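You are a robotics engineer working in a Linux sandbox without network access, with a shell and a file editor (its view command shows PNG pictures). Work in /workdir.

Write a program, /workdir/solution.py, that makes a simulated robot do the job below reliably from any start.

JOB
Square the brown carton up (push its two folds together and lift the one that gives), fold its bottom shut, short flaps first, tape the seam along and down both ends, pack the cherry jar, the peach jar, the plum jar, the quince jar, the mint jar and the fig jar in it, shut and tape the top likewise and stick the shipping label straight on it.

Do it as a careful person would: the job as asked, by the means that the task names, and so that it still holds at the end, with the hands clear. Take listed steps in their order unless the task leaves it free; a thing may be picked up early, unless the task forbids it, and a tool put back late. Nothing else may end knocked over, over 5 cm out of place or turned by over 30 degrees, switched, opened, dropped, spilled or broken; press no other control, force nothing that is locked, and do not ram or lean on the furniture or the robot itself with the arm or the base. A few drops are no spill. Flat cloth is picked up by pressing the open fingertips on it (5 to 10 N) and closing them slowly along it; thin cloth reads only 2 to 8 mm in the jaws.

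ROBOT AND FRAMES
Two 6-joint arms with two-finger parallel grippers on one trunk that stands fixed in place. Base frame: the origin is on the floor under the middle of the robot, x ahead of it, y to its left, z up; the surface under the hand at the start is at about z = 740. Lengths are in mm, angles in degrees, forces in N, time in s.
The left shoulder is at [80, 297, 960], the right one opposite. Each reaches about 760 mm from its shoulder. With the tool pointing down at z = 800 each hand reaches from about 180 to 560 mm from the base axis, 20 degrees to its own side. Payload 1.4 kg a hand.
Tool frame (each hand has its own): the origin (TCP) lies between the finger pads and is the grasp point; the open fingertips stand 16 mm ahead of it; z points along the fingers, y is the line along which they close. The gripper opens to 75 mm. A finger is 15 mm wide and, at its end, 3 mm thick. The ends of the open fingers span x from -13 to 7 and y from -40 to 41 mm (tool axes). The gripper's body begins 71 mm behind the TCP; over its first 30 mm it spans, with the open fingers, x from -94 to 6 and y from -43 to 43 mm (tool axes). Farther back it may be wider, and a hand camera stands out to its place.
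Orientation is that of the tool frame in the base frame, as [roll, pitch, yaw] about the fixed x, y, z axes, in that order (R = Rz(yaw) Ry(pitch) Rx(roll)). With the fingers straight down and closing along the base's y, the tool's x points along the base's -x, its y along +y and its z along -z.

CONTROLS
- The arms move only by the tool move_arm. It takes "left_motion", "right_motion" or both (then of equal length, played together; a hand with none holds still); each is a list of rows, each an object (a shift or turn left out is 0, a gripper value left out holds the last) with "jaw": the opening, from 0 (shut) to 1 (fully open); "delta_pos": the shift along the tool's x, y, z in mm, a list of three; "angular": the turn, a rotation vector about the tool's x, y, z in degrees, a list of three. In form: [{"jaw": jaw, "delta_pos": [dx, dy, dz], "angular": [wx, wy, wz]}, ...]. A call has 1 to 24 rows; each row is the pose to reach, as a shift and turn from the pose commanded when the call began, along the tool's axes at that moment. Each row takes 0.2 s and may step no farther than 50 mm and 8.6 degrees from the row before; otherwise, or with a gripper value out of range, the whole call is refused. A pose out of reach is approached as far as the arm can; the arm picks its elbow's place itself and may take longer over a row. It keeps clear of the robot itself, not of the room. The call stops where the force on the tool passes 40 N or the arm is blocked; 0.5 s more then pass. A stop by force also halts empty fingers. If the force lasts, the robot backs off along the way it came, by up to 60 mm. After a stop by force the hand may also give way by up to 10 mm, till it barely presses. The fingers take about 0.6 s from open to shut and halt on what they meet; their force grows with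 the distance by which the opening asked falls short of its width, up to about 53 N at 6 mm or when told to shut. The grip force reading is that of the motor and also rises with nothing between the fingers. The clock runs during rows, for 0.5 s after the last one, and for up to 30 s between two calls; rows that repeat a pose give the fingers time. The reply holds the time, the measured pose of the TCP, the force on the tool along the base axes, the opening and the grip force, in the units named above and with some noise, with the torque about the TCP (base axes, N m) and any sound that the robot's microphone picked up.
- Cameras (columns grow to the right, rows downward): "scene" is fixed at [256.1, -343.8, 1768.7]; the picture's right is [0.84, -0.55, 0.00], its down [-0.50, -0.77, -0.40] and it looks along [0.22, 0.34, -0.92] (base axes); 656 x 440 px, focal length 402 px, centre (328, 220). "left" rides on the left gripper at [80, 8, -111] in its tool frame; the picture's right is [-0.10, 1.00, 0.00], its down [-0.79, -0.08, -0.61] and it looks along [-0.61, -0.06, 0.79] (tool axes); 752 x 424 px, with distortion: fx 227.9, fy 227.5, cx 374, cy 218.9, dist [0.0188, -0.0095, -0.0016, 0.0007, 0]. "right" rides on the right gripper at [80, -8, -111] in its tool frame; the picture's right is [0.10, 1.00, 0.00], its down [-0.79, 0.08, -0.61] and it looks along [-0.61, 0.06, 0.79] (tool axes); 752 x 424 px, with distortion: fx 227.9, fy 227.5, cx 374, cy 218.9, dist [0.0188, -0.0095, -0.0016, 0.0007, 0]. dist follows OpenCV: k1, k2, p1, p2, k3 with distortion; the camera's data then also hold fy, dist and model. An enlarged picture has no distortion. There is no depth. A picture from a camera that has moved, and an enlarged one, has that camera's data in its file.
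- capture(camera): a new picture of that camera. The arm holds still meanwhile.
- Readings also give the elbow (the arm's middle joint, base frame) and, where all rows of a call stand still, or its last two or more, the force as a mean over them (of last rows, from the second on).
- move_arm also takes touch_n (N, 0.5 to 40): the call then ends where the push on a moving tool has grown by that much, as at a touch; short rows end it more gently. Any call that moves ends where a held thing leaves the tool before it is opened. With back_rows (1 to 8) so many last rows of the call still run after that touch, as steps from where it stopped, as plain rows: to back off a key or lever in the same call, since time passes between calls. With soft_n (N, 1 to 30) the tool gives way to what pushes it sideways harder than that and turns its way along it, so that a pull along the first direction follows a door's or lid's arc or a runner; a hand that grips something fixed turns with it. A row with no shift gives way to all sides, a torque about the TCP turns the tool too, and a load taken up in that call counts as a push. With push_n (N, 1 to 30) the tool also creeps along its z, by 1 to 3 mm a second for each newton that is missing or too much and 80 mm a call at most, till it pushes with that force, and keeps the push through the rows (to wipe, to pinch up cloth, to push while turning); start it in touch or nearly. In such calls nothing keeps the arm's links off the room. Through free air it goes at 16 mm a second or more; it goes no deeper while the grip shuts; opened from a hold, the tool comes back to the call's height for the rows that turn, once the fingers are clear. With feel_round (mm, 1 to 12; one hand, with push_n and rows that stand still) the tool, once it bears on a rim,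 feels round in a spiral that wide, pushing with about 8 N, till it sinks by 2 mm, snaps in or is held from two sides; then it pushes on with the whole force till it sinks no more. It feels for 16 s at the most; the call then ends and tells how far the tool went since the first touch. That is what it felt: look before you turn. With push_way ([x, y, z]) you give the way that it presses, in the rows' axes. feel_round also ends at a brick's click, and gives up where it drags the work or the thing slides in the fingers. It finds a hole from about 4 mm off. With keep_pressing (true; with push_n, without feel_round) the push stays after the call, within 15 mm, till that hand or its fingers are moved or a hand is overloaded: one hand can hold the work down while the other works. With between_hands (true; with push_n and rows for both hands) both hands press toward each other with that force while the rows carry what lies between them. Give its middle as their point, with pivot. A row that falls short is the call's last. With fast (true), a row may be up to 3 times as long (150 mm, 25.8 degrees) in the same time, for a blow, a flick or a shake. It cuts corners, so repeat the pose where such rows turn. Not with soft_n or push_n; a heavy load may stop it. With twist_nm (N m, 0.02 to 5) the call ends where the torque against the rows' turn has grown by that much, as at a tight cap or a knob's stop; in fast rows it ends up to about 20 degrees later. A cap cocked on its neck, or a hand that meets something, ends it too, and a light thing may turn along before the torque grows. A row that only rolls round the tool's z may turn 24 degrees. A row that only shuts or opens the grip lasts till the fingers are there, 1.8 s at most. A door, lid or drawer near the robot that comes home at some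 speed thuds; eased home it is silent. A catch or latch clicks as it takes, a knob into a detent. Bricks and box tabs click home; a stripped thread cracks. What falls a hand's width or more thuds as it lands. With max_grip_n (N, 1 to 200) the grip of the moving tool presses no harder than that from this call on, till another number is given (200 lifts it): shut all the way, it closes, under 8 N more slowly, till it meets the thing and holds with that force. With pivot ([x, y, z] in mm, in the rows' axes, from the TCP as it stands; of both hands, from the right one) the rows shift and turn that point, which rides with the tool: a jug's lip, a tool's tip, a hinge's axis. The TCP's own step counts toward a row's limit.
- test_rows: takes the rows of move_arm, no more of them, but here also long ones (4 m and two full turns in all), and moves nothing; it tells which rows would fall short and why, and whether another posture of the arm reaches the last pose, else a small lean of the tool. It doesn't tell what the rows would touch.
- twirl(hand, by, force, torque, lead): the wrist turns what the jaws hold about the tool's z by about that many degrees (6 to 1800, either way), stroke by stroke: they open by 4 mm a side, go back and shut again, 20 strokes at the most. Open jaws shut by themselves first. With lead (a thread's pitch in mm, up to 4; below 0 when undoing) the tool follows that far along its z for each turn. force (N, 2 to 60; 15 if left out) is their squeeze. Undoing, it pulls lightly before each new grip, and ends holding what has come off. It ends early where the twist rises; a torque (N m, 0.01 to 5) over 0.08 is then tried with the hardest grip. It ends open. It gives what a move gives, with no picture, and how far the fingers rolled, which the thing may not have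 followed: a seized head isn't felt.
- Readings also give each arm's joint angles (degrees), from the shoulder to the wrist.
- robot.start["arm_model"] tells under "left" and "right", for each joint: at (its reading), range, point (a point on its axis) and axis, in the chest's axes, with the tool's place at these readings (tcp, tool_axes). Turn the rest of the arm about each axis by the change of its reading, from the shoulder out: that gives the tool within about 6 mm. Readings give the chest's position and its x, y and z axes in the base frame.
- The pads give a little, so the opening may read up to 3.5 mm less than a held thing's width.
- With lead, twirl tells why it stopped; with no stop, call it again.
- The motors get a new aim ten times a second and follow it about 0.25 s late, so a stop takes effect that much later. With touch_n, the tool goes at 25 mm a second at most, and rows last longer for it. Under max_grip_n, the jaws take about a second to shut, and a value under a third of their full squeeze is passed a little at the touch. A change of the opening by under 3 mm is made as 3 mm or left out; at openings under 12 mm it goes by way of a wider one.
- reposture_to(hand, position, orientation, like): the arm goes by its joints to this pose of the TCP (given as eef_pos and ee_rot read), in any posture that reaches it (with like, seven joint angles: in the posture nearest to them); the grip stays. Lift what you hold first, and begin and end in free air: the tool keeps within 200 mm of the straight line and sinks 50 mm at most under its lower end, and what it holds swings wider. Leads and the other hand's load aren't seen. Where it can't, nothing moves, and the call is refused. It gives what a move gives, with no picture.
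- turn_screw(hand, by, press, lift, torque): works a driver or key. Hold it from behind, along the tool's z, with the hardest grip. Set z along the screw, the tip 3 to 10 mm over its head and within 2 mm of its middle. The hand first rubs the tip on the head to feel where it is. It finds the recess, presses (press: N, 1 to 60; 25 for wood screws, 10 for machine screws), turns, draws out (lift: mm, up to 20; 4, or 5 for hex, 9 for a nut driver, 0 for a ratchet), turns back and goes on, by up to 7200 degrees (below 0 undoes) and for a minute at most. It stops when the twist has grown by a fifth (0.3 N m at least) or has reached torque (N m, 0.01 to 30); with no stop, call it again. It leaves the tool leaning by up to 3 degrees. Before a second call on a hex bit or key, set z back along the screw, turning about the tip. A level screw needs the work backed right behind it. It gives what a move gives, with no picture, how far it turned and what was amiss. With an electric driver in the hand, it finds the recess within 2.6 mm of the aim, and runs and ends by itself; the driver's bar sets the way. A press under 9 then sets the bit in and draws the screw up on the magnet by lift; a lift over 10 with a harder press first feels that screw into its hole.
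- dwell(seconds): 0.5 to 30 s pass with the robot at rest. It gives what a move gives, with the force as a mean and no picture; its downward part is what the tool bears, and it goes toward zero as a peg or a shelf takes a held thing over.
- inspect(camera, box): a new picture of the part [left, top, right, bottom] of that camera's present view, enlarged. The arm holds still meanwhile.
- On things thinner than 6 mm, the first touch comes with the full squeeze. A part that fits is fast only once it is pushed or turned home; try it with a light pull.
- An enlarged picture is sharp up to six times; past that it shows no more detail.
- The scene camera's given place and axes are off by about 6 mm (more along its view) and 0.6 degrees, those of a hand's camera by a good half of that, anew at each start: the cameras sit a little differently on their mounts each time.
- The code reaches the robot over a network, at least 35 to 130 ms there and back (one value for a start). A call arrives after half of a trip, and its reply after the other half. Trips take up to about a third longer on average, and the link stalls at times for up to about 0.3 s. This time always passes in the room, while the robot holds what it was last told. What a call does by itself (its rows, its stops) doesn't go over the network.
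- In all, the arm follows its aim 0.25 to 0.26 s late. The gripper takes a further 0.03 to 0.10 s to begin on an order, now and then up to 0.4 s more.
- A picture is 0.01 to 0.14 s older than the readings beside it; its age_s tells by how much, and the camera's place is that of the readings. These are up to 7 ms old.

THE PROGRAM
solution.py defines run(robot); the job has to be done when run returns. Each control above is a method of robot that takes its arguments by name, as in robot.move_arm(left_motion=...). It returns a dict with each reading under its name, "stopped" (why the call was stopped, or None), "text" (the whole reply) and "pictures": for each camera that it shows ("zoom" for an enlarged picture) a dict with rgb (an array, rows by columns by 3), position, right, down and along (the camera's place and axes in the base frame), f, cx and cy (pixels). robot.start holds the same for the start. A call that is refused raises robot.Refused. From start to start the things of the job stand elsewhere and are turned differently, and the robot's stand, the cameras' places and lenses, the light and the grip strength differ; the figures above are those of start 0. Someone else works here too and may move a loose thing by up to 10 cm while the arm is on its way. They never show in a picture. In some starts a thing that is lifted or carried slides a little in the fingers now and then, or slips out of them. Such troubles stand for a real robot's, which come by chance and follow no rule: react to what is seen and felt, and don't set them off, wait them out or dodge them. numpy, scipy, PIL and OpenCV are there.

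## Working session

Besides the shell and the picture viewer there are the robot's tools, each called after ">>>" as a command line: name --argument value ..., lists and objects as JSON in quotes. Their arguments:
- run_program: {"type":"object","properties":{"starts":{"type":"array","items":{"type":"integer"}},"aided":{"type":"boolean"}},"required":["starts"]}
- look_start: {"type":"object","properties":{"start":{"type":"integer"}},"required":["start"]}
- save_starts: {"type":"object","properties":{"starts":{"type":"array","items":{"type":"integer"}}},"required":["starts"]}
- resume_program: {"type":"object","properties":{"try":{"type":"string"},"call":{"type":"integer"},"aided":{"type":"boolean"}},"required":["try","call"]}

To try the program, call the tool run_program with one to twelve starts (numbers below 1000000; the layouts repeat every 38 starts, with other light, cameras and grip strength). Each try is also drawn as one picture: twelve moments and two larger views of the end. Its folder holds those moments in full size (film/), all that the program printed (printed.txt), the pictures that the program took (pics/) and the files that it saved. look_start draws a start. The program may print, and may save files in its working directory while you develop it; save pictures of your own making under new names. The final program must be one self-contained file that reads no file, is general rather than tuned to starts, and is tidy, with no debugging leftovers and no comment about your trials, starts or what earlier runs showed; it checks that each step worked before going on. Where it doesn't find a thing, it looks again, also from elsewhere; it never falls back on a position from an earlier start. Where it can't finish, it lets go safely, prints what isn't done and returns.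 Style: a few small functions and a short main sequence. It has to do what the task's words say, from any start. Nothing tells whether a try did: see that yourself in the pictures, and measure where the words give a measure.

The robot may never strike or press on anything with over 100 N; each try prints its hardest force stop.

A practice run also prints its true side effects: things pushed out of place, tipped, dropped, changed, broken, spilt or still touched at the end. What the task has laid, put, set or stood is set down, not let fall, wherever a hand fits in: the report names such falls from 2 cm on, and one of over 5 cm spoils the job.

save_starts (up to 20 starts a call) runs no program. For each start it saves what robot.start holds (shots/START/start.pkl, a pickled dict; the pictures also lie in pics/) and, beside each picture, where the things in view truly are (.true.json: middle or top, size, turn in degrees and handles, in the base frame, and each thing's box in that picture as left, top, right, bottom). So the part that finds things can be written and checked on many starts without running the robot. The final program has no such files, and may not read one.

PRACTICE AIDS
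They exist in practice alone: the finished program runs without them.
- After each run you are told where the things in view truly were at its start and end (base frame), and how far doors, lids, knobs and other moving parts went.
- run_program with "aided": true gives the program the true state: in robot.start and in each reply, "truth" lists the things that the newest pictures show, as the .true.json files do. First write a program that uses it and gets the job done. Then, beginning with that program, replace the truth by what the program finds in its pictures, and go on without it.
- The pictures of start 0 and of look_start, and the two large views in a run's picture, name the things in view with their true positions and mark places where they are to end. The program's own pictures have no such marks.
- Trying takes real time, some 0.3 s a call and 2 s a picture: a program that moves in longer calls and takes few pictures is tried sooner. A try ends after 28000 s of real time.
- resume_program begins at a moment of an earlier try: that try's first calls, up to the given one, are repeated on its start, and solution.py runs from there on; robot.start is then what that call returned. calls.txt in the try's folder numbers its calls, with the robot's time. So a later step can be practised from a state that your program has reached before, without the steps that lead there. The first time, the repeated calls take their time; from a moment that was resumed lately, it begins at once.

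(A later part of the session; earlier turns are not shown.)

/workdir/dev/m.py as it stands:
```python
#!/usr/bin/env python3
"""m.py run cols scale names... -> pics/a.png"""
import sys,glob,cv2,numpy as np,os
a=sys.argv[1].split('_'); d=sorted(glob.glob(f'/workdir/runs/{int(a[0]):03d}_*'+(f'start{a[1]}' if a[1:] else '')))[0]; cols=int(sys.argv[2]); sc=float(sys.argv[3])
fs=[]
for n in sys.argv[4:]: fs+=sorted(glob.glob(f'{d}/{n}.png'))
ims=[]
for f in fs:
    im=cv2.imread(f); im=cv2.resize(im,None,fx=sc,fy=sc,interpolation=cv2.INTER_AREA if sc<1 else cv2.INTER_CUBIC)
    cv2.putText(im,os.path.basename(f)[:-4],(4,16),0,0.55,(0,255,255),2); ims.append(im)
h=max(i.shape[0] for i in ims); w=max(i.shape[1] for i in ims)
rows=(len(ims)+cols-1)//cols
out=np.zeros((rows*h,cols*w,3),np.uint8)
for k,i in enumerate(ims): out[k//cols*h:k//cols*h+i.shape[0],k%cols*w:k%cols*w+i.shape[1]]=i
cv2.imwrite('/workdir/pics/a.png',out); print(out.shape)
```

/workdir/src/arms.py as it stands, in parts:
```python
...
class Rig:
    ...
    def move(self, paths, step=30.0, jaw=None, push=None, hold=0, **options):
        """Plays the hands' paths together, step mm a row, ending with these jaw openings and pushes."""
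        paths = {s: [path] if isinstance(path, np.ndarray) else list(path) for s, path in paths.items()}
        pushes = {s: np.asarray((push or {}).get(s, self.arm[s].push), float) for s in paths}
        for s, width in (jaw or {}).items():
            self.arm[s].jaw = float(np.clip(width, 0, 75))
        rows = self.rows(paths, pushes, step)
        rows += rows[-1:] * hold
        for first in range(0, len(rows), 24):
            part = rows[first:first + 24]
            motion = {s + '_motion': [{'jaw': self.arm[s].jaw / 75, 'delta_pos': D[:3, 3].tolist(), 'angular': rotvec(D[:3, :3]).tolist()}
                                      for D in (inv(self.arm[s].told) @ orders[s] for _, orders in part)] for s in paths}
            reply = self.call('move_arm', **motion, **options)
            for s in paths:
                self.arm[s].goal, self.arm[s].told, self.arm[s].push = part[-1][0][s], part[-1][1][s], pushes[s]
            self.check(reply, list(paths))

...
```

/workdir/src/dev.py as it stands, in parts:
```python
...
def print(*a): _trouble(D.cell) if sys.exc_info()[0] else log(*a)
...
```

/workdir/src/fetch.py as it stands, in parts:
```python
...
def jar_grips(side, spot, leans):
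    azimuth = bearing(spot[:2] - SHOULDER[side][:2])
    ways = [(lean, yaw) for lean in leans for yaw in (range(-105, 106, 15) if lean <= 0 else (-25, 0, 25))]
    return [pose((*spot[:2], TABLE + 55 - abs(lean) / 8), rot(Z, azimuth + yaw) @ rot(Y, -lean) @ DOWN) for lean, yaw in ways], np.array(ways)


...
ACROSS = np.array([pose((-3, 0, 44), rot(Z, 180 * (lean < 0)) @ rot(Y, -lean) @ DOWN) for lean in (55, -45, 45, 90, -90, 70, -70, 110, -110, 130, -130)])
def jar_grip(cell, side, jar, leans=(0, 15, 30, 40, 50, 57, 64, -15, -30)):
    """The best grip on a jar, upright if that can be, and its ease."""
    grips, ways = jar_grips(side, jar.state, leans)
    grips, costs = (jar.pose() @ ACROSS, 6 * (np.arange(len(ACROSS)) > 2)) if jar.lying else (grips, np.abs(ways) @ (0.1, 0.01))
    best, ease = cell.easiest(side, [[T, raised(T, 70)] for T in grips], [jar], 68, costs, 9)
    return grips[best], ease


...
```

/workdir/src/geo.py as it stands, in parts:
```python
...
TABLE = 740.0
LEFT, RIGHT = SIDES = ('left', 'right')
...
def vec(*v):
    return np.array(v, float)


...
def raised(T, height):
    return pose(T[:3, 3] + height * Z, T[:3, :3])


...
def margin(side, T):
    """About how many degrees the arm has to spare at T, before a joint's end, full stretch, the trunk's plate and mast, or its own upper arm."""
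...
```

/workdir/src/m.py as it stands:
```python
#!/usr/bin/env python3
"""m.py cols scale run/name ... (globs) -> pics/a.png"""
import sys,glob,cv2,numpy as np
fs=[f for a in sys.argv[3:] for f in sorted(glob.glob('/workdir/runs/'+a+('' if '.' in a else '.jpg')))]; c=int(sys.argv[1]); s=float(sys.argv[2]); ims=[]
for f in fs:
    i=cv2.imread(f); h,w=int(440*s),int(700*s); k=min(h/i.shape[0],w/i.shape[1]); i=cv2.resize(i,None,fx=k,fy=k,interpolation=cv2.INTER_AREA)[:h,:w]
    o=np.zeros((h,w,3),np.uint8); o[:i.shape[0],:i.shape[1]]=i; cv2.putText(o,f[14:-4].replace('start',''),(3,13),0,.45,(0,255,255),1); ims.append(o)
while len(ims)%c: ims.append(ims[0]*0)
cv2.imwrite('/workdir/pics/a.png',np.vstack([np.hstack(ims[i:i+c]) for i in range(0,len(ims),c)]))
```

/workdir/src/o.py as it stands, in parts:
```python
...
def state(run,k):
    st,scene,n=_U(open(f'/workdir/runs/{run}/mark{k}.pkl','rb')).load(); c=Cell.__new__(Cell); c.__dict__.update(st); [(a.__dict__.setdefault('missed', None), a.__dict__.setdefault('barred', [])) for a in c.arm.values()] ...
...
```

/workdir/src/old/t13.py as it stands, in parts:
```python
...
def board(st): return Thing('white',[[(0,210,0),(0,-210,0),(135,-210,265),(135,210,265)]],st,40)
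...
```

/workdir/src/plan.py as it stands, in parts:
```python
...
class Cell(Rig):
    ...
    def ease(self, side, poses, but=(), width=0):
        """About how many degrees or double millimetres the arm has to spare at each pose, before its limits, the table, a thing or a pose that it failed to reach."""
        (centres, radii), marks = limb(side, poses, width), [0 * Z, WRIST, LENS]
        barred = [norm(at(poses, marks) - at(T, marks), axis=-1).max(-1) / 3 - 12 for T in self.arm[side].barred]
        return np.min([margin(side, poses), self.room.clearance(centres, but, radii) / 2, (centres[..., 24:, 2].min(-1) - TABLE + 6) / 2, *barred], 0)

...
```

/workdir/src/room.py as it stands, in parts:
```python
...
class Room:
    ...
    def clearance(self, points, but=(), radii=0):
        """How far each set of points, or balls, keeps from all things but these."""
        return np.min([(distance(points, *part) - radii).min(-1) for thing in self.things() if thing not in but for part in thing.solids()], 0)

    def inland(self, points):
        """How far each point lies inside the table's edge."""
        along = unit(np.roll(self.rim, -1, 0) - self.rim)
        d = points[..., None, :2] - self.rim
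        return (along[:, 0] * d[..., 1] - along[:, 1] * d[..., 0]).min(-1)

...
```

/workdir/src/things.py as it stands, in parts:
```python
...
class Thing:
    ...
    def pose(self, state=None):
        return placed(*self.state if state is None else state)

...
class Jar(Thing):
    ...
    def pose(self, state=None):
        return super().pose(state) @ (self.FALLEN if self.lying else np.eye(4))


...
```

```bash
cd /workdir/runs && sed -n 52,96p 123_start79/calls.txt | tr '\n' ';' | sed 's/move_arm/m/g'; echo; ls 123_start79/film 123_start79/pics | tr '\n' ' ' | cut -c1-900; cd ../src; cat arms.py | sed -n 1,176p; python3 - <<'E'
import cv2,numpy as np
ims=[cv2.imread(f'/workdir/runs/123_start79/{n}.jpg') for n in ('tr1','tr2','tr3','tr5')]
print([i.shape for i in ims])
ims=[cv2.resize(i,(720,483)) for i in ims]
cv2.imwrite('/workdir/pics/a.png',np.vstack([np.hstack(ims[:2]),np.hstack(ims[2:])]))
E
```

```text
52 126.4 s m;53 126.5 s capture;54 128.5 s m;55 130.1 s m;56 131.1 s m;57 137.3 s m;58 138.5 s m;59 139.5 s m;60 140.5 s m;61 141.9 s m;62 143.3 s m;63 144.7 s m;64 146.1 s m;65 151.2 s m;66 151.2 s capture;67 153.3 s m;68 154.9 s m;69 155.9 s m;70 161.2 s m;71 162.4 s m;72 163.4 s m;73 164.4 s m;74 165.8 s m;75 167.2 s m;76 168.6 s m;77 170.0 s m;78 172.8 s m;79 172.9 s capture;80 174.9 s m;81 176.5 s m;82 177.5 s m;83 183.1 s m;84 184.3 s m;85 185.3 s m;86 186.3 s m;87 187.8 s m;88 189.2 s m;89 190.6 s m;90 192.2 s m;91 194.4 s m;92 194.5 s capture;93 197.1 s m;94 203.3 s m;95 203.4 s inspect;96 204.7 s m;
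123_start79/film: 00_0s.png 01_21s.png 02_42s.png 03_60s.png 04_82s.png 05_126s.png 06_153s.png 07_183s.png 08_218s.png 09_245s.png 10_297s.png 11_335s.png  123_start79/pics: 000_left.json 000_left.png 000_right.json 000_right.png 000_scene.json 000_scene.png 002_left.json 002_left.png 003_right.json 003_right.png 006_left.json 006_left.png 009_left.json 009_left.png 011_left.json 011_left.png 014_left.json 014_left.png 016_left.json 016_left.png 019_left.json 019_left.png 021_left.json 021_left.png 024_left.json 024_left.png 026_left.json 026_left.png 029_left.json 029_left.png 031_left.json 031_left.png 036_right.json 036_right.png 039_right.json 039_right.png 041_right.json 041_right.png 044_right.json 044_right.png 046_right.json 046_right.png 049_right.json 049_right.png 051_right.json 051_right.png 054_right.json 054_right.png 056_right.json 056_right.png 059_right.json 059_right.p


# ---------------------------------------------------------------- moving the arms

class Arm:
    """One arm: what it was last told, what it bears, and how its true pose differs from its readings."""

    def __init__(self, side, reply):
        self.side, self.fault, self.jaw, self.fingers = side, FAULT_MEAN, 75.0, pose((0, 1.8 * SIGN[side], -1))
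        self.missed, self.barred = None, []
        self.unload()
        self.read(reply)
        self.told = self.reading
        self.relax()

    def unload(self):
        self.thing, self.grip, self.load = None, None, np.zeros((0, 3))
        self.spot, self.weight, self.centre = vec(0, 0, 12), 0.0, np.zeros(3)

    def read(self, reply):
        s = self.side
        self.reading = pose(reply[s + '_eef_pos'], Rotation.from_euler('xyz', reply[s + '_ee_rot'], degrees=True).as_matrix())
        self.angles, self.width, self.felt = np.delete(reply[s + '_joint angles'], 2), reply[s + '_grip_width'], norm(reply[s + '_force'])

    def relax(self):
        self.goal, self.q, self.drift, self.push = self.true(), self.angles, np.zeros(6), np.zeros(3)

    def learn(self, fault):
        self.goal = nudged(self.goal, faults(self.side, self.angles)[:, :18] @ (fault - self.fault)[:18])
        self.fault = fault

    def lag(self):
        return joints(self.side, self.told) - self.angles

    def slack(self):
        return -BACKLASH * np.clip(self.lag() / FRICTION, -1, 1)

    def true(self):
        F = faults(self.side, self.angles)
        return nudged(self.reading, F[:, :18] @ self.fault[:18] + F[:, :6] @ self.slack()) @ self.fingers

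    def behind(self):
        """How far the working spot of the tool falls short of its goal."""
        return at(self.goal, self.spot) - at(self.true(), self.spot)

    def give(self, q, spot):
        """Degrees that each joint gives way for a newton at this spot of the tool."""
        P, A, T = chain(self.side, q)
        return np.cross(A, at(T, spot) - P) / 1000 / STIFFNESS[:, None]

    def sag(self, q):
        return self.weight * self.give(q, self.centre)[:, 2]

    def force(self):
        """The force with which the working spot pushes, from how far the joints give way."""
        doubt = FRICTION + 0.25
        return np.linalg.lstsq(self.give(self.angles, self.spot) / doubt[:, None], (self.lag() - self.sag(self.angles)) / doubt, rcond=None)[0]

    def order(self, T, push):
        """The pose to command so that the tool, coming along its path and pushing, truly gets to T."""
        q = self.q
        for _ in range(2):
            q = joints(self.side, nudged(T @ inv(self.fingers), -faults(self.side, q)[:, :18] @ self.fault[:18]))
        self.drift, self.q = np.clip(self.drift + (q - self.q) / 0.3, -1, 1), q
        q = q + 0.9 * self.drift * (FRICTION + BACKLASH) + self.give(q, self.spot) @ push + self.sag(q)
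        return chain(self.side, np.clip(q, np.maximum(LIMITS[:, 0] + 0.5, (-180, -180, 18.2, -180, 0, -180)), LIMITS[:, 1] - 0.5))[2]


class Rig:
    """Both arms, driven by true poses."""

    def __init__(self, robot):
        self.robot, self.heard = robot, ''
        self.arm = {s: Arm(s, robot.start) for s in SIDES}

    def call(self, name, **args):
        reply = getattr(self.robot, name)(**args)
        self.heard += reply['text'].partition('heard:')[2].partition('\n')[0]
        if 'left_eef_pos' in reply:
            for arm in self.arm.values():
                arm.read(reply)
        return reply

    def goal(self, side):
        return self.arm[side].goal

    def settle(self, side):
        """Makes the commanded pose known again: it is where the hand is."""
        T = self.arm[side].told = self.arm[side].reading
        with suppress(self.robot.Refused):
            self.call('reposture_to', hand=side, position=T[:3, 3].tolist(), orientation=Rotation.from_matrix(T[:3, :3]).as_euler('xyz', degrees=True).tolist())

    def rows(self, paths, pushes, step):
        """Cuts the hands' paths into rows; each holds the hands' goals and the poses to command for them."""
        legs = max(map(len, paths.values()))
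        paths = {s: [self.goal(s)] + path + path[-1:] * (legs - len(path)) for s, path in paths.items()}

        def pieces(starts, ends, shift, swing):
            gaps = np.array([gap(starts[s], ends[s]) for s in paths])
            count = int(max(norm(gaps[:, :3], axis=1).max() / shift, norm(gaps[:, 3:], axis=1).max() / swing) - 1e-6) + 1
            return [(k / count, {s: between(starts[s], ends[s], k / count) for s in paths}) for k in range(1, count + 1)]

        last, rows = {s: self.arm[s].told for s in paths}, []
        ramps = {s: np.array([self.arm[s].push @ path[0][:3, :3], pushes[s] @ path[-1][:3, :3]]) for s, path in paths.items()}
        for leg in range(legs):
            for share, goals in pieces({s: p[leg] for s, p in paths.items()}, {s: p[leg + 1] for s, p in paths.items()}, step, np.clip(step / 5, 4, 7.5)):
                share = (leg + share) / legs
                orders = {s: self.arm[s].order(goals[s], goals[s][:3, :3] @ ((1 - share, share) @ ramps[s])) for s in paths}
                rows += [(goals, part) for _, part in pieces(last, orders, 49, 8.4)]
                last = orders
        return rows

    def move(self, paths, step=30.0, jaw=None, push=None, hold=0, **options):
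        """Plays the hands' paths together, step mm a row, ending with these jaw openings and pushes."""
        paths = {s: [path] if isinstance(path, np.ndarray) else list(path) for s, path in paths.items()}
        pushes = {s: np.asarray((push or {}).get(s, self.arm[s].push), float) for s in paths}
        for s, width in (jaw or {}).items():
            self.arm[s].jaw = float(np.clip(width, 0, 75))
        rows = self.rows(paths, pushes, step)
        rows += rows[-1:] * hold
        for first in range(0, len(rows), 24):
            part = rows[first:first + 24]
            motion = {s + '_motion': [{'jaw': self.arm[s].jaw / 75, 'delta_pos': D[:3, 3].tolist(), 'angular': rotvec(D[:3, :3]).tolist()}
                                      for D in (inv(self.arm[s].told) @ orders[s] for _, orders in part)] for s in paths}
            reply = self.call('move_arm', **motion, **options)
            for s in paths:
                self.arm[s].goal, self.arm[s].told, self.arm[s].push = part[-1][0][s], part[-1][1][s], pushes[s]
            self.check(reply, list(paths))

    def check(self, reply, moved):
        """A stop by force or by a slip is a trouble, and so is a pose that a hand has stayed well short of."""
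        blocked = 'blocked' in (reply['stopped'] or '')
        short = [s for s in moved if blocked or f'{s} hand out of reach' in reply['text']]
        misses = [float(mm) + 1.5 * float(deg) for mm, deg in re.findall(r'short by ([\d.]+) mm and ([\d.]+)', reply['text'])]
        misses += [norm(self.arm[s].behind()) for s in short if blocked]
        trouble = not blocked and reply['stopped'] or max(misses, default=0) > 15 and 'a pose was not reached'
        for s in SIDES if trouble else moved if short else ():
            self.settle(s)
        if trouble:
            for arm in self.arm.values():
                arm.barred += [arm.goal] * (arm.side in short)
                arm.relax()
            raise Trouble(trouble)

    def go(self, side, *path, jaw=None, push=None, **options):
        self.move({side: path or [self.goal(side)]}, jaw=None if jaw is None else {side: jaw}, push=None if push is None else {side: push}, **options)

    def press(self, paths, pushes, step=6):
        """Brings the tools into touch, and only then builds up their pushes."""
        self.move(paths, step)
        self.move({s: [self.goal(s)] * 3 for s in pushes}, push=pushes)

    def touch_down(self, side, T, heights, most=np.inf):
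        """Lowers the tool through these heights over T until something bears it. Returns how far above T that is."""
        arm = self.arm[side]
        for height in heights:
            self.go(side, raised(T, height), step=3)
            if arm.behind()[2] < -3.5 or arm.force()[2] < -9 or arm.felt > most:
                break
        return height - arm.behind()[2]

    def lift(self, height, *sides):
        """Takes the tools' pushes off, and only then lifts them."""
        self.move({s: [self.goal(s)] * 2 for s in sides}, push=dict.fromkeys(sides, 0 * Z))
        self.move({s: raised(self.goal(s), height) for s in sides}, step=15)

    def grip(self, side, width, **options):
        self.go(side, jaw=width, hold=3, **options)
        return self.arm[side].width


def sweep(side, A, B, count=None):
    """A way from A to B on which the joints turn evenly."""
    a, b = joints(side, A), joints(side, B)
    count = count or int(max(np.abs(b - a).max() / 6, norm(gap(A, B)[:3]) / 35, norm(gap(A, B)[3:]) / 6.5)) + 1
    return [chain(side, a + (b - a) * k / count)[2] for k in range(1, count)] + [B]
[(440, 656, 3), (440, 656, 3), (440, 656, 3), (440, 656, 3)]
```

View /workdir/pics/a.png

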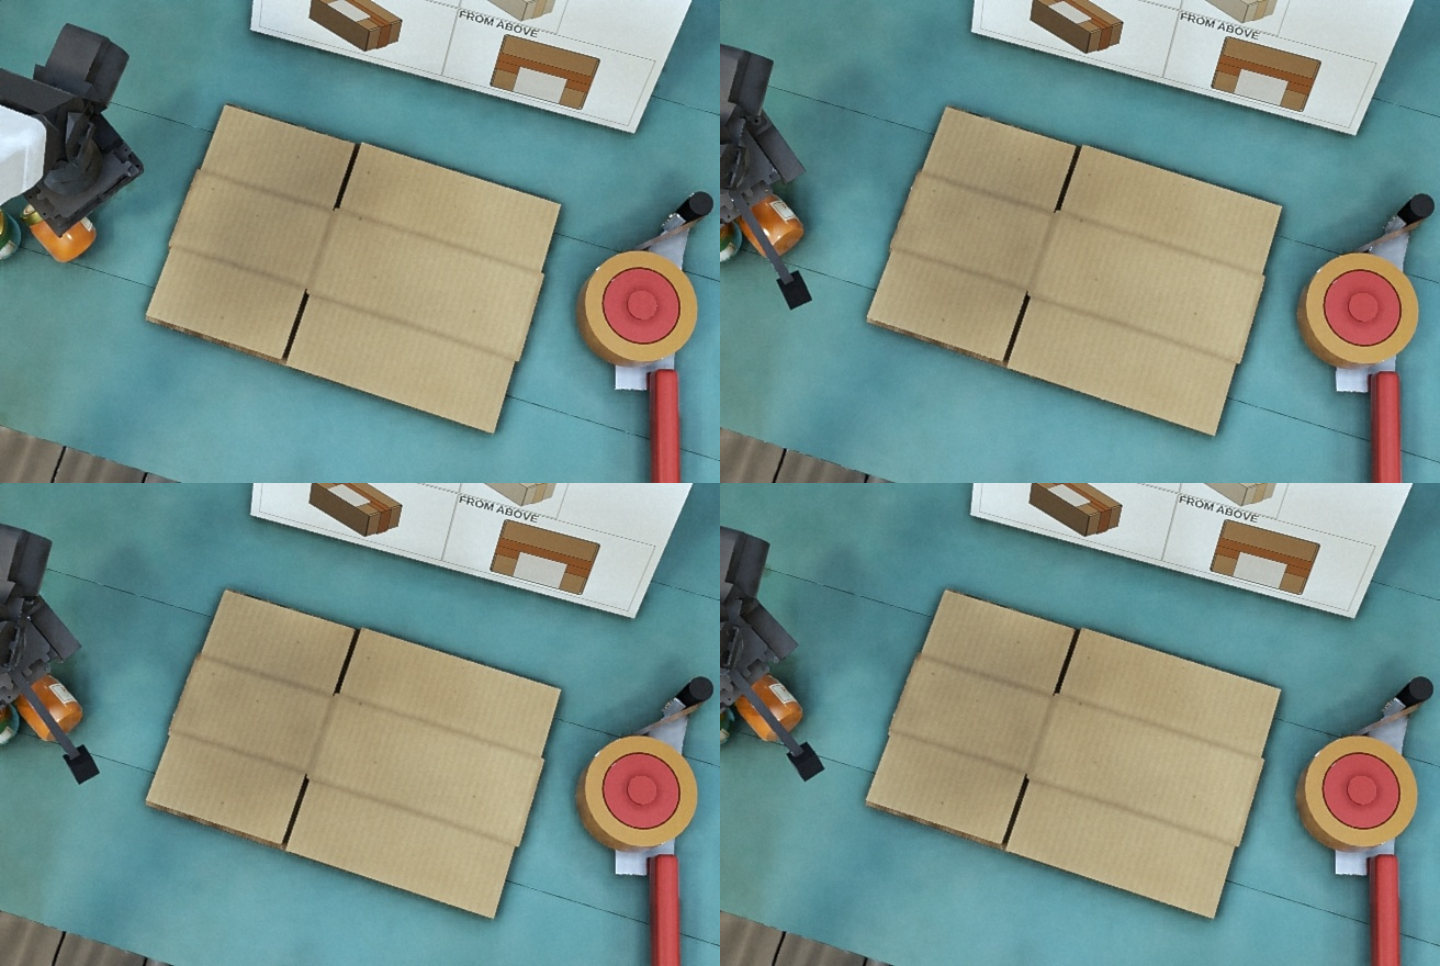

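```bash
cd /workdir/src && cat o.py | head -30; cat survey.py | sed -n 1,68p; sed -n 92,115p survey.py; ./m.py 3 .68 '123_start77/v4_*' '123_start77/v5_[23]*' '123_start77/v1_[123]*'
```

```text
"""offline: from o import *; cell = state('060_start0', 3)"""
import pickle, io, glob, json, time, types
_P='geo arms sight things room plan survey fetch shift square fold tape pack main'.split()
exec(compile(''.join(open(f'/workdir/src/{p}.py').read() for p in _P),'sol','exec'))
np.set_printoptions(precision=1, suppress=True, linewidth=220)
class _U(pickle.Unpickler):
    def persistent_load(self, n): return globals()[n]
def state(run,k):
    st,scene,n=_U(open(f'/workdir/runs/{run}/mark{k}.pkl','rb')).load(); c=Cell.__new__(Cell); c.__dict__.update(st); [(a.__dict__.setdefault('missed', None), a.__dict__.setdefault('barred', [])) for a in c.arm.values()]; return c
def views_of(run,k=1):
    c=state(run,k); out=[]
    first={s:json.load(open(f'/workdir/runs/{run}/pics/000_{s}.json')) for s in SIDES}; c0=state(run,0)
    for f in sorted(glob.glob(f'/workdir/runs/{run}/pics/*.json'))[3:]:
        side=f[f.rindex('_')+1:-5]
        if side not in SIDES: continue
        p=json.load(open(f)); p['rgb']=cv2.imread(f[:-4]+'png')[:,:,::-1]; p={a:np.array(b) if isinstance(b,list) else b for a,b in p.items()}
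        cam=lambda p: pose(p['position'],frame(vec(*p['along']),vec(*p['right'])))
        a=c.arm[side]; a.reading=a.told=cam(p)@inv(inv(c0.arm[side].reading)@cam(first[side])); a.angles=joints(side,a.reading); a.width=0
        o=c.arm[OTHER[side]]; o.reading=o.told=REST[o.side]; o.angles=joints(o.side,o.reading)
        v=View(a,o,p); v.name=f[f.rindex('/')+1:-5]; out.append(v)
    return c,out
def mont(ims,cols,sc=1):
    ims=[cv2.resize(i,None,fx=sc,fy=sc,interpolation=cv2.INTER_AREA) for i in ims]
    while len(ims)%cols: ims.append(ims[0]*0)
    cv2.imwrite('/workdir/pics/a.png',np.vstack([np.hstack(ims[i:i+cols]) for i in range(0,len(ims),cols)]))
def bgr(v): return np.clip(v.rgb[:,:,::-1]*np.where(v.clear,1,.6)[...,None],0,255).astype(np.uint8)
def ortho(v,c,z,r=45,k=1.2):
    n=int(2*r*k); g=grid(np.linspace(r,-r,n),np.linspace(r,-r,n))+c[:2]; u,d=v.project(np.column_stack([g,np.full(len(g),z)]))
    return cv2.remap(bgr(v),u.reshape(n,n,2).astype('f4'),None,cv2.INTER_LINEAR)
def mkview(c,run,name):


# ---------------------------------------------------------------- looking round

CALIBRATION_GAZES = [((430, 20, 750), *way) for way in ((-50, 45, 90, 380), (-20, 45, -30, 380), (-20, 45, -90, 320), (-70, 75, -110, 320),
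                                                        (-90, 40, -30, 320), (-60, 25, -60, 380), (-80, 30, 30, 380))]
SIDE_GAZES = [((230, 300, 770), -90, 60, 0, 300), ((560, 200, 770), -12, 52, 0, 400), ((520, 420, 770), 12, 52, 0, 400), ((260, 420, 770), 90, 60, 0, 340)]
MORE_GAZES = [((620, 60, 770), -25, 45, 0, 420), ((640, 400, 770), 10, 45, 0, 400), ((400, 540, 770), 45, 52, 0, 380), ((300, 150, 770), -80, 58, 0, 340)]


def calibrate(cell, view, doubt):
    """Learns the arms' faults from a view of the flat carton. Returns the doubt that is left of both."""
    carton, before, unknown = cell.room.carton, cell.room.carton.state, doubt[0, 0] > 900

    def fit(shift, doubt):
        carton.state = before + np.r_[shift, np.zeros(9)]
        x, after, support = refine(view, carton, doubt, aim_error(view, carton), (14, 10, 6, 4, 3, 2, 2))
        return support * (x @ np.linalg.pinv(doubt, 1e-9) @ x < 60), carton.state + x[:12], x[12:], after

    fits = [fit((0, 0, yaw), doubt) for yaw in ((0, 180) if unknown else (0,))]
    if max(entry[0] for entry in fits) < 0.7:
        carton.state = before
        shift = search([view], carton, 130, 45, 10)
        moved = [fit(shift + (0, 0, yaw), doubt + np.diag(np.r_[50, 50, 10, np.zeros(57)] ** 2)) for yaw in ((0, 180) if unknown else (0,))]
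        fits += [entry for entry in moved if entry[0] > 0.8]
    _, carton.state, change, after = max(fits + [(0.75 if unknown else 0.55, before, np.zeros(48), doubt)], key=lambda entry: entry[0])
    for side, part in zip(SIDES, change.reshape(2, 24)):
        cell.arm[side].learn(cell.arm[side].fault + part)
    return after


def tour(cell, side, gazes):
    for way in gazes:
        cell.go(side, *sweep(side, cell.goal(side), mirrored(side, *way)), step=45)
        yield cell.view(side)
    cell.go(side, *sweep(side, cell.goal(side), REST[side]), step=45)


def survey(cell):
    """Calibrates both arms on the flat carton and finds the things."""
    room = cell.room
    cell.move({side: sweep(side, cell.goal(side), REST[side]) for side in SIDES}, jaw=dict.fromkeys(SIDES, 0), step=45)
    views = [cell.view(side) for side in SIDES]
    room.carton = Carton((420, 30, 0, 178, *[0] * 8))
    room.carton.state[:3] += search(views, room.carton, 200, 90, 14)
    doubt = np.diag(np.r_[50, 50, 10, np.zeros(9), FAULT_SPREAD, FAULT_SPREAD] ** 2)
    for view in views:
        doubt = calibrate(cell, view, doubt)
    close = []
    for side in SIDES:
        for k, view in enumerate(tour(cell, side, CALIBRATION_GAZES + SIDE_GAZES)):
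            if k < len(CALIBRATION_GAZES):
                doubt = calibrate(cell, view, doubt)
            (close if k < len(CALIBRATION_GAZES) else views).append(view)
    if doubt[0, 0] > 100:
        raise Trouble('the flat carton was not found')
    room.carton.state[2] = wrapped(room.carton.state[2])
    for more in ([], MORE_GAZES):
        views += [view for side in SIDES if more for view in tour(cell, side, more)]
        room.find_table(views + close)
        room.find_fixtures(views)
        room.find_jars(views + close, 6)
        if room.gun and room.label and len(room.jars) == 6:
            room.gun_home = Gun(room.gun.state)
            return
    raise Trouble('not all things were found')



def see_carton(cell):
    """Takes the hands to rest and finds the carton anew from there, else from nearer. Returns the views."""
    carton = cell.room.carton
    cell.rest()
    views = [cell.view(side) for side in SIDES]
    for side in (*SIDES, None):
        if find_form(views, carton, side != LEFT):
            carton.else_forms = []
            return views
        if side:
            views.append(cell.look(side, carton.pose()[:3, 3], 400))
            cell.rest(side)
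    raise Trouble('the carton was not found')


def confirm(cell):
    """Makes sure, just before the hands close in, that the carton has not been moved."""
    carton, before = cell.room.carton, cell.room.carton.state
    seen = refind([cell.view(side) for side in SIDES], carton)
    change = carton.state - before
    if seen and (norm(change[:2]) > 12 or abs(change[2]) > 5):
        raise Trouble('the carton was moved')
    carton.state = before
```

View /workdir/pics/a.png

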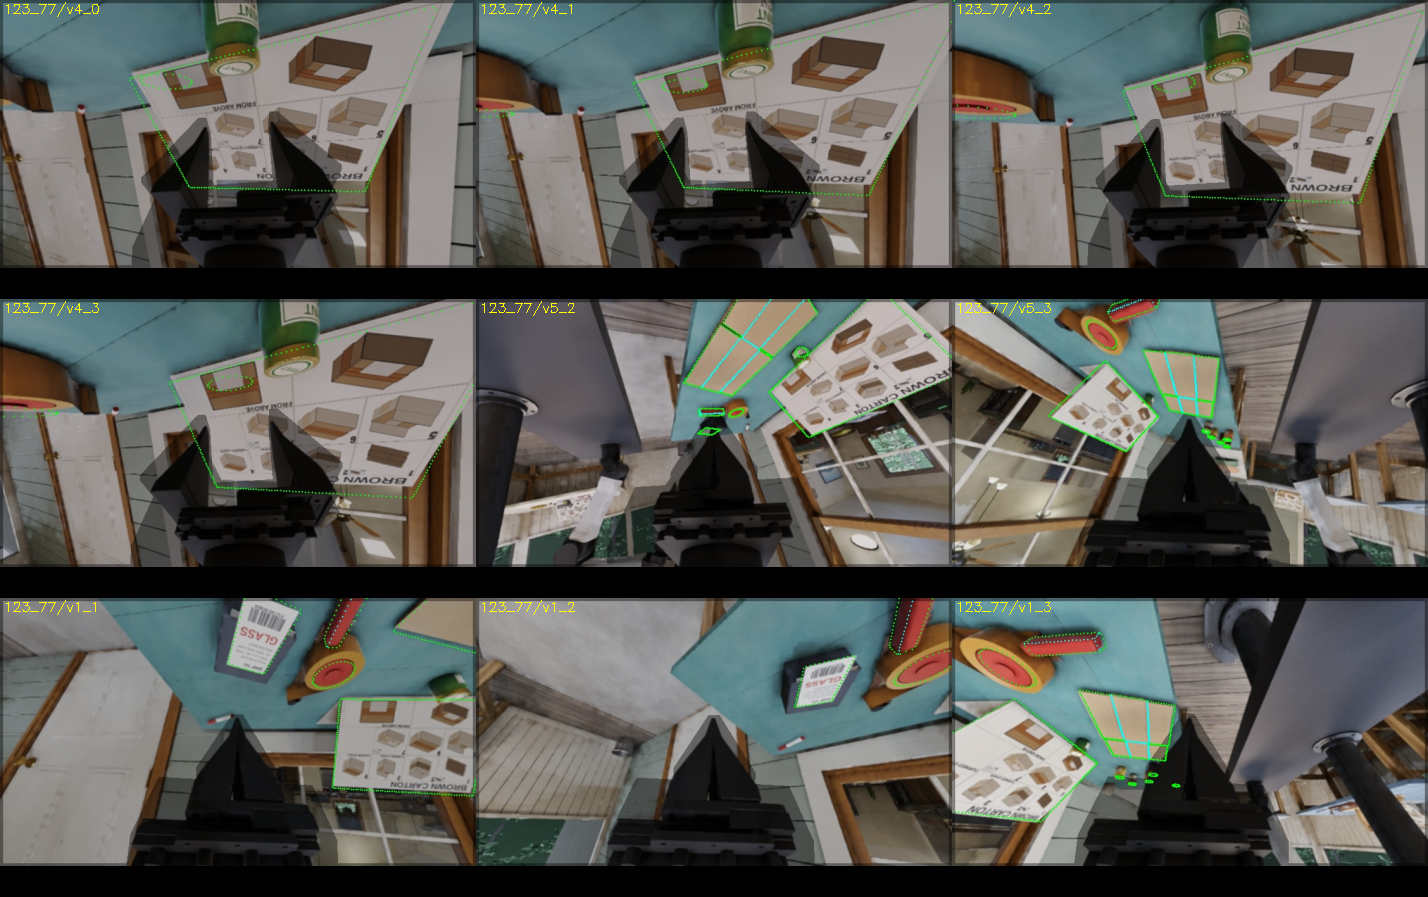

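```bash
cd /workdir/src && grep -n "class Board" -A22 things.py; grep -n "class Jar" -A32 things.py; sed -n 30,46p o.py; ls -d ../runs/*_start1 ../runs/*_start39 | tail -5; cat > /tmp/t.py <<'E'
from o import *
c=state('123_start77',99); r=c.room
print(r.board.state,[j.state for j in r.jars])
for x in range(705,760,5):
    p=vec(x,120,TABLE+10)
    print(x, r.clearance(p[None,None],r.jars).round(), r.inland(p).round())
c=state('123_start79',99); r=c.room
print([(j.state,j.lying,j.moves) for j in r.jars])
j=[j for j in r.jars if j.lying][0]
print(c.ease(LEFT,j.pose()@ACROSS,[j],68))
print([jar_grip(c,LEFT,j)[1] for j in r.jars])
E
OMP_NUM_THREADS=1 PYTHONPATH=. python3 /tmp/t.py
```

```text
109:class Board(Thing):
110-    """The leaning sheet of instructions behind the work."""
111-    name, colour, shape = 'instruction sheet', 'white', [np.array([(0, 210, 0), (0, -210, 0), (135, -210, 265), (135, 210, 265)])]
112-    parts = [solid((0, -210, 0), (120, 210, 297), 0, pose((0, 0, 0), rot(Y, 27)))]
113-
114-
115-class Carton:
116-    """The carton. Its own axes: x along the seam, z along the tube. Walls and flaps count -y, +x, +y, -x.
117-
118-    Its state is x, y, yaw, the walls' corner angle, and how far the four flaps at +z and the four at -z are bent in.
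119-    """
120-    name, colour, swing, fewest = 'carton', 'card', 40, 40
121-    LYING = np.column_stack([Y, Z, X])
122-
123-    def __init__(self, state=(0, 0, 0, 178, *[0] * 8)):
124-        self.state, self.axes, self.else_forms = vec(*state), self.LYING, []
125-
126-    def slabs(self, state):
127-        """The corners of the twelve panels in the carton's own axes."""
128-        s, c = sincos(state[3])
129-        slant, slabs = 75 * vec(c, s, 0), []
130-        folds = [-110 * X - slant, 110 * X - slant, 110 * X + slant, -110 * X + slant]
131-        for k, (a, b) in enumerate(zip(folds, folds[1:] + folds[:1])):
62:class Jar(Thing):
63-    """A jar. If it has been knocked over, its lid points along its yaw."""
64-    name, colour, moves, lying = 'jar', 'white', 0, False
65-    weight, centre, width, opening = 1.5, (0, 0, 30), 49, 68
66-    shape, parts = [disc(0, 0, LID, 19.7)], [solid((0, 0, 0), (0, 0, LID), 25)]
67-    FALLEN = pose((-30, 0, 25), rot(Y, 90))
68-
69-    def pose(self, state=None):
70-        return super().pose(state) @ (self.FALLEN if self.lying else np.eye(4))
71-
72-
73-class Hub(Thing):
74-    colour, swing, shape = 'red', 0, [disc(0, 0, 54, 37.4)]
75-
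76-
77-class Gun(Thing):
78-    """The tape gun on its side: origin under the hub of the roll, x from the handle toward the roller."""
79-    name, colour, shape = 'tape gun', 'red', [*Hub.shape, *corners((-188, -37.3, 14.5), (-59.5, -16.7, 43))[BOX_SIDES]]
80-    weight, centre, width, opening = 4.5, (-2.5, -12, 29), 21.5, 55
81-    parts = [solid((0, 0, 0), (0, 0, 58), 52), solid((-188, -38, 10), (-50, -16, 43)), solid((40, -75, 0), (120, -20, 56))]
82-
83-
84-class HeldGun(Gun):
85-    """The gun in the jaws. Its state is how far it has slid along its own axes, and turned about the jaws."""
86-    shape, fewest = [disc(0, 0, 54, 38, 36)], 18
87-
88-    def __init__(self, tool, grip):
89-        super().__init__((0, 0, 0, 0))
90-        self.tool, self.grip = tool, grip
91-
92-    def pose(self, state=None):
93-        *slide, pitch = self.state if state is None else state
94-        return self.tool @ inv(self.grip) @ held(self.grip[:3, 3] + slide, rot(Y, pitch), self.grip[:3, 3])
def mkview(c,run,name):
    side=name.split('_')[1]; base=f'/workdir/runs/{run}/pics/{name}'
    p=json.load(open(base+'.json')); p['rgb']=cv2.imread(base+'.png')[:,:,::-1]; p={a:np.array(b) if isinstance(b,list) else b for a,b in p.items()}
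    cam=lambda p: pose(p['position'],frame(vec(*p['along']),vec(*p['right'])))
    root=run if glob.glob(f'/workdir/runs/{run}/mark0.pkl') else max(r[14:-10] for r in glob.glob('/workdir/runs/*_'+run.split('_')[1]+'/mark0.pkl') if r[14:17]<=run[:3])
    first=json.load(open(f'/workdir/runs/{root}/pics/000_{side}.json')); c0=state(root,0)
    a=c.arm[side]; a.reading=a.told=cam(p)@inv(inv(c0.arm[side].reading)@cam(first)); a.angles=joints(side,a.reading); a.width=0
    o=c.arm[OTHER[side]]; o.reading=o.told=REST[o.side]; o.angles=joints(o.side,o.reading)
    return View(a,o,p)
def drawn(v,things,crop=None):
    im=bgr(v)
    for t in things:
        o=Outline(v,t,t.state,7); u,z=v.project(o.points)
        for j in np.flatnonzero(o.shown&(z>20)): cv2.circle(im,tuple(np.clip(u[j],-9,2000).round().astype(int).tolist()),0,(0,255,0) if o.rim[j] else (255,255,0),-1)
    if crop:
        u=np.clip(v.project(vec(*things[0].state[:2],850))[0].astype(int),crop,(752-crop,424-crop)); im=im[u[1]-crop:u[1]+crop,u[0]-crop:u[0]+crop]
    return im
../runs/093_start1
../runs/109_start1ls: cannot access '../runs/*_start39': No such file or directory
Traceback (most recent call last):
  File "/tmp/t.py", line 1, in <module>
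    from o import *
  File "/workdir/src/o.py", line 4, in <module>
    exec(compile(''.join(open(f'/workdir/src/{p}.py').read() for p in _P),'sol','exec'))
    ~~~~^^^^^^^^^^^^^^^^^^^^^^^^^^^^^^^^^^^^^^^^^^^^^^^^^^^^^^^^^^^^^^^^^^^^^^^^^^^^^^^^
  File "sol", line 5, in <module>
    np.set_printoptions(precision=1, suppress=True, linewidth=220)
    ^^^^^^^^^^
ModuleNotFoundError: No module named 'cv2'
```

```bash
cd /workdir/src && OMP_NUM_THREADS=1 python3 - < /tmp/t.py; head -8 ../runs/109_start1/log.txt | cut -c1-220; sed -n 1,142p pack.py
```

```text
[798.9 117.6  -2.5] [array([421.8, 514.1,   0. ]), array([375. , 455. ,  40.4]), array([480. , 365. , 108.6]), array([390. , 575. , -52.9]), array([465., 440.,  47.]), array([732. , 120.7, 311.6])]
705 [62.] 140.0
710 [67.] 135.0
715 [71.] 130.0
720 [76.] 125.0
725 [75.] 120.0
730 [70.] 115.0
735 [65.] 110.0
740 [60.] 105.0
745 [55.] 100.0
750 [50.] 95.0
755 [45.] 90.0
[(array([413.3, 375.1,   0. ]), False, 0), (array([443. , 329.1,  61.9]), True, 0), (array([451.8, 450.6,   0. ]), False, 0), (array([405. , 545. ,  90.5]), np.False_, 1), (array([375. , 455. ,  59.6]), np.False_, 1), (array([330. , 530. ,  24.6]), np.False_, 1)]
[ -6.7 -25.2 -17.7  -6.   -9.5  -6.  -10.1  -6.8  -8.   -6.7  -7.8]
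[np.float64(8.978787785515554), np.float64(-6.0), np.float64(15.613352627933), np.float64(18.516281996720974), np.float64(9.48429344851371), np.float64(9.55228528424654)]
== 0 survey call 0 t 0
 c [507 96 -16] b [800 122 -3] g [635 -195 -1] l [535 -356 -22] edge 335 [[419.0, 513.0], [557.0, 442.0], [505.0, 342.0], [692.0, 379.0], [670.0, 484.0], [723.0, 121.0]]
== 1 clear_jars call 51 t 104
 put jar l [678 371 0] -> [465 440 47] w 46.8
 put jar l [654 490 0] -> [390 425 28] w 47.6
 put jar l [559 445 0] -> [390 575 99] w 48.8
 put jar l [508 344 0] -> [480 365 -72] w 48.8
 put jar l [713 124 0] -> [390 350 84] w 48.4


# ---------------------------------------------------------------- packing

SLOTS = [(row, end) for row in (1, -1) for end in (1, -1, 0)]


def into_slot(row, end, up=0, back=0):
    """The tool with a jar in a slot. A jar at an end goes in leaning, so that the hand clears the short flap, and rocks upright."""
    return pose((end * (45 - back), 39 * row, up - 39.7 - 4 * (end == 0)), rot(Y, -15 * end)) @ pose((25 * end, 0, 55), frame(-Z, row * Y))


def way_in(row, end):
    over = [pose((35 * end, 39 * row, height), rot(Y, -lean) @ frame(-Z, row * Y)) for height, lean in ((192, 14), (115, 4 + 6 * end))]
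    return over + [into_slot(row, end, 25, 12), into_slot(row, end, 8)]


PACK_NEEDS = [(LEFT, T) for slot in SLOTS for T in way_in(*slot)]


def pack_jar(cell, row, end):
    """Fills a slot with the handiest jar; if none can be taken from above, one is stood somewhere better instead."""
    F, room = bring(cell, PACK_NEEDS, enough=2 if cell.room.packed else 7), cell.room
    eases = {jar: jar_grip(cell, LEFT, jar, (0,))[1] for jar in room.jars if not jar.lying}
    if max(eases.values(), default=-9) < -3:
        return move_jar(cell, room.jars)
    jar = max(eases, key=lambda jar: min(eases[jar], 9) - jar.state[1] / 200)
    take(cell, LEFT, jar, lambda: jar_grip(cell, LEFT, jar, (0,))[0])
    way = [F @ T for T in way_in(row, end)]
    cell.travel(LEFT, way[0])
    confirm(cell)
    cell.go(LEFT, *way[1:], step=15)
    cell.go(LEFT, F @ into_slot(row, end, -1), step=4)
    if abs(cell.arm[LEFT].width - jar.width) > 6 or cell.arm[LEFT].behind()[2] < -18:
        raise Trouble('the jar has not gone down into its slot')
    cell.release(LEFT, (*at(F, (70 * end, 39 * row, 0))[:2], 0), 73 if end else 57)
    room.jars.remove(jar)
    room.packed.append(jar)
    cell.go(LEFT, F @ into_slot(row, end, 30), step=10)
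    cell.go(LEFT, F @ into_slot(row, end, 45, 15), way[1], way[0])
    see_carton(cell)


def pack_jars(cell):
    while cell.room.jars:
        pack_jar(cell, *SLOTS[len(cell.room.packed)])


# ---------------------------------------------------------------- labelling

SKEWS = (-60, -45, -30, -15, -1, 1, 15, 30, 45)
LABEL_PLACES = [placed(0, y, yaw, TOP) for y in (-38, 38) for yaw in (0, 180)]


def nip(x, z, skew, pitch=30):
    """The fingertips here, to hold the label's end by its faces. They point along x, turned by skew and down by pitch, with their broad backs trailing."""
    return held((x, 0, z), rot(Y, pitch) @ rot(Z, skew) @ frame(X, -np.sign(skew) * Y))


def peeling(skew, pitch):
    """The way under the label's free end, up to where that is pinched, and on till the label is off its feeder."""
    s, c = sincos(pitch)
    stops = (20 * s - 78, 20 * c + 58), (20 * s - 47.5, 20 * c + 56), (-19 - 20.8 * c, 75 + 20.8 * s), (-34, 115), (-32, 155), (-45, 200)
    return np.array([nip(x, z, skew, pitch) for x, z in stops])


def laying(skew):
    """The way that lays the drooping label down from its far end on, and then leaves it."""
    return np.array([nip(x, z, skew) for x, z in ((0, 90), (-6, 68), (-22, 45), (-31, 28), (-39, 6), (-41, 12), (-53, 18), (-76, 26), (-78, 70))])


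def dab(place, x, height=0):
    return touching(place[:3, 3] + (x, 0, height), rot(X, 20) @ rot(Y, -25) @ DOWN)


def label_needs(place, skew):
    return [*place @ laying(skew)[::2], dab(place, 38), dab(place, -38)]


def plan_label(cell):
    """How to take the label and where to lay it: skew, pitch and place. What spares moving the carton comes first."""
    label, carton, plans = cell.room.label, cell.room.carton, []
    for skew in SKEWS:
        steep, taking = cell.easiest(RIGHT, [label.pose() @ peeling(skew, pitch) for pitch in (30, 45)], [label], 40, vec(0, 2), 8)
        k, giving = cell.easiest(RIGHT, level(carton) @ np.array([label_needs(place, skew) for place in LABEL_PLACES]), [carton], 0, np.arange(4) / 2, 8)
        plans.append((merit(min(taking, max(giving, giving / 50 - 3)), 8) - steep - abs(abs(skew) - 30) / 30, skew, 30 + 15 * steep, LABEL_PLACES[k]))
    return max(plans, key=lambda plan: plan[0])[1:]


def on_feeder(cell):
    label = cell.room.label
    return refind([cell.look(RIGHT, at(label.pose(), (0, 0, 75)), 260)], label)


def peel_label(cell):
    """Brings the carton within reach, and takes the label. The jaws prise it loose little by little; its jump as it comes free may read as a slip."""
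    label = cell.room.label
    skew, pitch, place = plan_label(cell)
    bring(cell, [(RIGHT, T) for T in label_needs(place, skew)], enough=2)
    if not on_feeder(cell):
        raise Trouble('the label is not on its feeder')
    way = label.pose() @ peeling(skew, pitch)
    cell.travel(RIGHT, way[0], jaw=40)
    cell.go(RIGHT, *way[1:3], step=4)
    label.laying = skew, place
    for width in (28, 18, 12, 6, 0):
        with suppress(Trouble):
            cell.grip(RIGHT, width)
    cell.go(RIGHT, way[3], step=5)
    cell.go(RIGHT, *way[4:], step=10)


def lay_label(cell, F, skew, place):
    way = F @ place @ laying(skew)
    cell.go(RIGHT, *sweep(RIGHT, cell.goal(RIGHT), raised(way[0], 30)), way[0])
    cell.go(RIGHT, *way[1:5], step=4)
    cell.go(RIGHT, way[5], jaw=12, hold=2)
    cell.go(RIGHT, *way[6:8], step=4)
    cell.go(RIGHT, way[8], step=15)
    cell.travel(RIGHT, F @ dab(place, 38, 40), jaw=0)
    for x in (38, 0, -38):
        cell.press({RIGHT: [F @ dab(place, x, 20), F @ dab(place, x)]}, {RIGHT: -10 * Z})
        cell.lift(20, RIGHT)


def label_skew(cell, views):
    """By how much the label is askew on the carton's top, or None if the views do not show it there."""
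    yaw = cell.room.carton.state[2]
    label = StuckLabel(cell.room.carton.state[:3])
    return abs(wrapped(label.state[2] - yaw, 90)) if refind(views, label) else None


def stick_label(cell):
    """After a trouble, a label that was pinched and has left its feeder is not fetched again."""
    room = cell.room
    room.kept = room.gun_home.solids()
    if not room.label.laying or on_feeder(cell):
        peel_label(cell)
    lay_label(cell, level(room.carton), *room.label.laying)
    askew = label_skew(cell, see_carton(cell))
    if askew is None or askew > 12:
        raise Trouble('the label does not lie straight on the carton')
```

```bash
cd /workdir/src && ls ../runs/123_start77/pics/*.png | xargs -n1 basename | tr '\n' ' ' | grep -oE "(4[0-9][0-9]_[a-z]+.png ?)+" | cut -c1-700; sed -n 330,345p ../runs/123_start77/calls.txt | tr '\n' ';'; cat > /tmp/t.py <<'E'
from o import *
c=state('123_start77',99); r=c.room; j=r.jars[-1]
for x in (713,723,732):
    j.state=vec(x,121,0)
    for side in SIDES:
        grips,ways=jar_grips(side,j.state,(30,40,50,57,64,70,76))
        grips=np.array(grips)
        m=np.minimum(margin(side,grips),margin(side,np.array([raised(T,70) for T in grips])))
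        e=np.minimum(c.ease(side,grips,[j],68),c.ease(side,np.array([raised(T,70) for T in grips]),[j],68))
        print(x,side,'margin',m.round().astype(int).tolist()); print('     ease',e.round().astype(int).tolist())
E
OMP_NUM_THREADS=1 python3 - < /tmp/t.py; grep -n "^def margin" -A16 geo.py
```

```text
400_left.png 401_right.png 402_zoom.png 410_left.png 412_left.png 414_left.png 416_left.png 417_right.png 418_zoom.png 425_left.png 427_left.png 429_left.png 432_left.png 433_right.png 434_zoom.png 441_left.png 443_left.png 445_left.png 447_left.png 448_right.png 449_zoom.png 450_zoom.png 
330 615.1 s move_arm;331 616.1 s move_arm;332 617.5 s move_arm;333 619.0 s move_arm;334 620.4 s move_arm;335 621.9 s move_arm;336 626.9 s move_arm;337 627.0 s capture;338 628.1 s move_arm;339 628.2 s capture;340 629.5 s move_arm;341 629.6 s capture;342 630.9 s move_arm;343 631.0 s capture;344 631.1 s inspect;345 632.5 s move_arm;713 left margin [-44, -41, -44, -27, -20, -27, -6, 2, -6, 6, 13, 6, 15, 23, 15, 21, 29, 21, 25, 33, 25]
     ease [-44, -41, -44, -27, -20, -27, -6, 2, -6, 1, 1, 1, 1, 1, 1, -7, -7, -7, -14, -14, -14]
713 right margin [-77, -73, -77, -60, -58, -60, -52, -48, -52, -44, -38, -44, -36, -28, -36, -30, -21, -30, -25, -16, -25]
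     ease [-77, -73, -77, -60, -58, -60, -52, -48, -52, -44, -38, -44, -36, -28, -36, -30, -21, -30, -25, -16, -25]
723 left margin [-48, -45, -48, -31, -26, -31, -12, -3, -12, 2, 9, 2, 11, 19, 11, 17, 25, 17, 20, 29, 20]
     ease [-48, -45, -48, -31, -26, -31, -12, -3, -12, 1, 1, 1, 1, 1, 1, -7, -7, -7, -14, -14, -14]
723 right margin [-82, -78, -82, -61, -59, -61, -54, -50, -54, -48, -42, -48, -40, -32, -40, -34, -25, -34, -30, -20, -30]
     ease [-82, -78, -82, -61, -59, -61, -54, -50, -54, -48, -42, -48, -40, -32, -40, -34, -25, -34, -30, -20, -30]
732 left margin [-50, -48, -50, -35, -30, -35, -17, -8, -17, -3, 5, -3, 7, 15, 7, 13, 21, 13, 17, 25, 17]
     ease [-50, -48, -50, -35, -30, -35, -17, -8, -17, -3, 1, -3, 1, 1, 1, -7, -7, -7, -14, -14, -14]
732 right margin [-87, -82, -87, -64, -60, -64, -56, -53, -56, -50, -45, -50, -43, -36, -43, -37, -29, -37, -33, -24, -33]
     ease [-87, -82, -87, -64, -60, -64, -56, -53, -56, -50, -45, -50, -43, -36, -43, -37, -29, -37, -33, -24, -33]
163:def margin(side, T):
164-    """About how many degrees the arm has to spare at T, before a joint's end, full stretch, the trunk's plate and mast, or its own upper arm."""
165-    q = joints(side, T)
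166-    ends = np.minimum(q - LIMITS[:, 0], LIMITS[:, 1] - q).min(-1)
167-    stretch = 516 * (1 - sincos((q[..., 2] - 13.8) / 2)[1]) + 3 * np.minimum(q[..., 2] - 18.2, 0)
168-    parts, fore = at(T, [(-21, 0, -75), WRIST, LENS + (5, 0, -16)]), forearm(side, q)
169-    x, y, z = np.moveaxis(np.concatenate([parts, fore[..., -1:, :]], -2), -1, 0)
170-    trunk = np.minimum(np.max([x - (228, 187, 187, 182), np.abs(y) - 470, z - (922, 975, 960, 970)], 0), np.hypot(x + 30, y) - 90).min(-1)
171-    upper = SHOULDER[side] + (fore[..., :1, :] - SHOULDER[side]) * np.linspace(0, 0.6, 4)[:, None]
172-    return np.min([ends, (stretch - 3) / 2.2, trunk / 3, (norm(upper - parts[..., 2:, :], axis=-1).min(-1) - 93) / 3], 0)
173-
174-
175-def faults(side, q):
176-    """How each fault shifts and turns the tool (6 x 24); the first six are the joints' own turns."""
177-    P, A, T = chain(side, q)
178-
179-    def spin(axis, centre):
```

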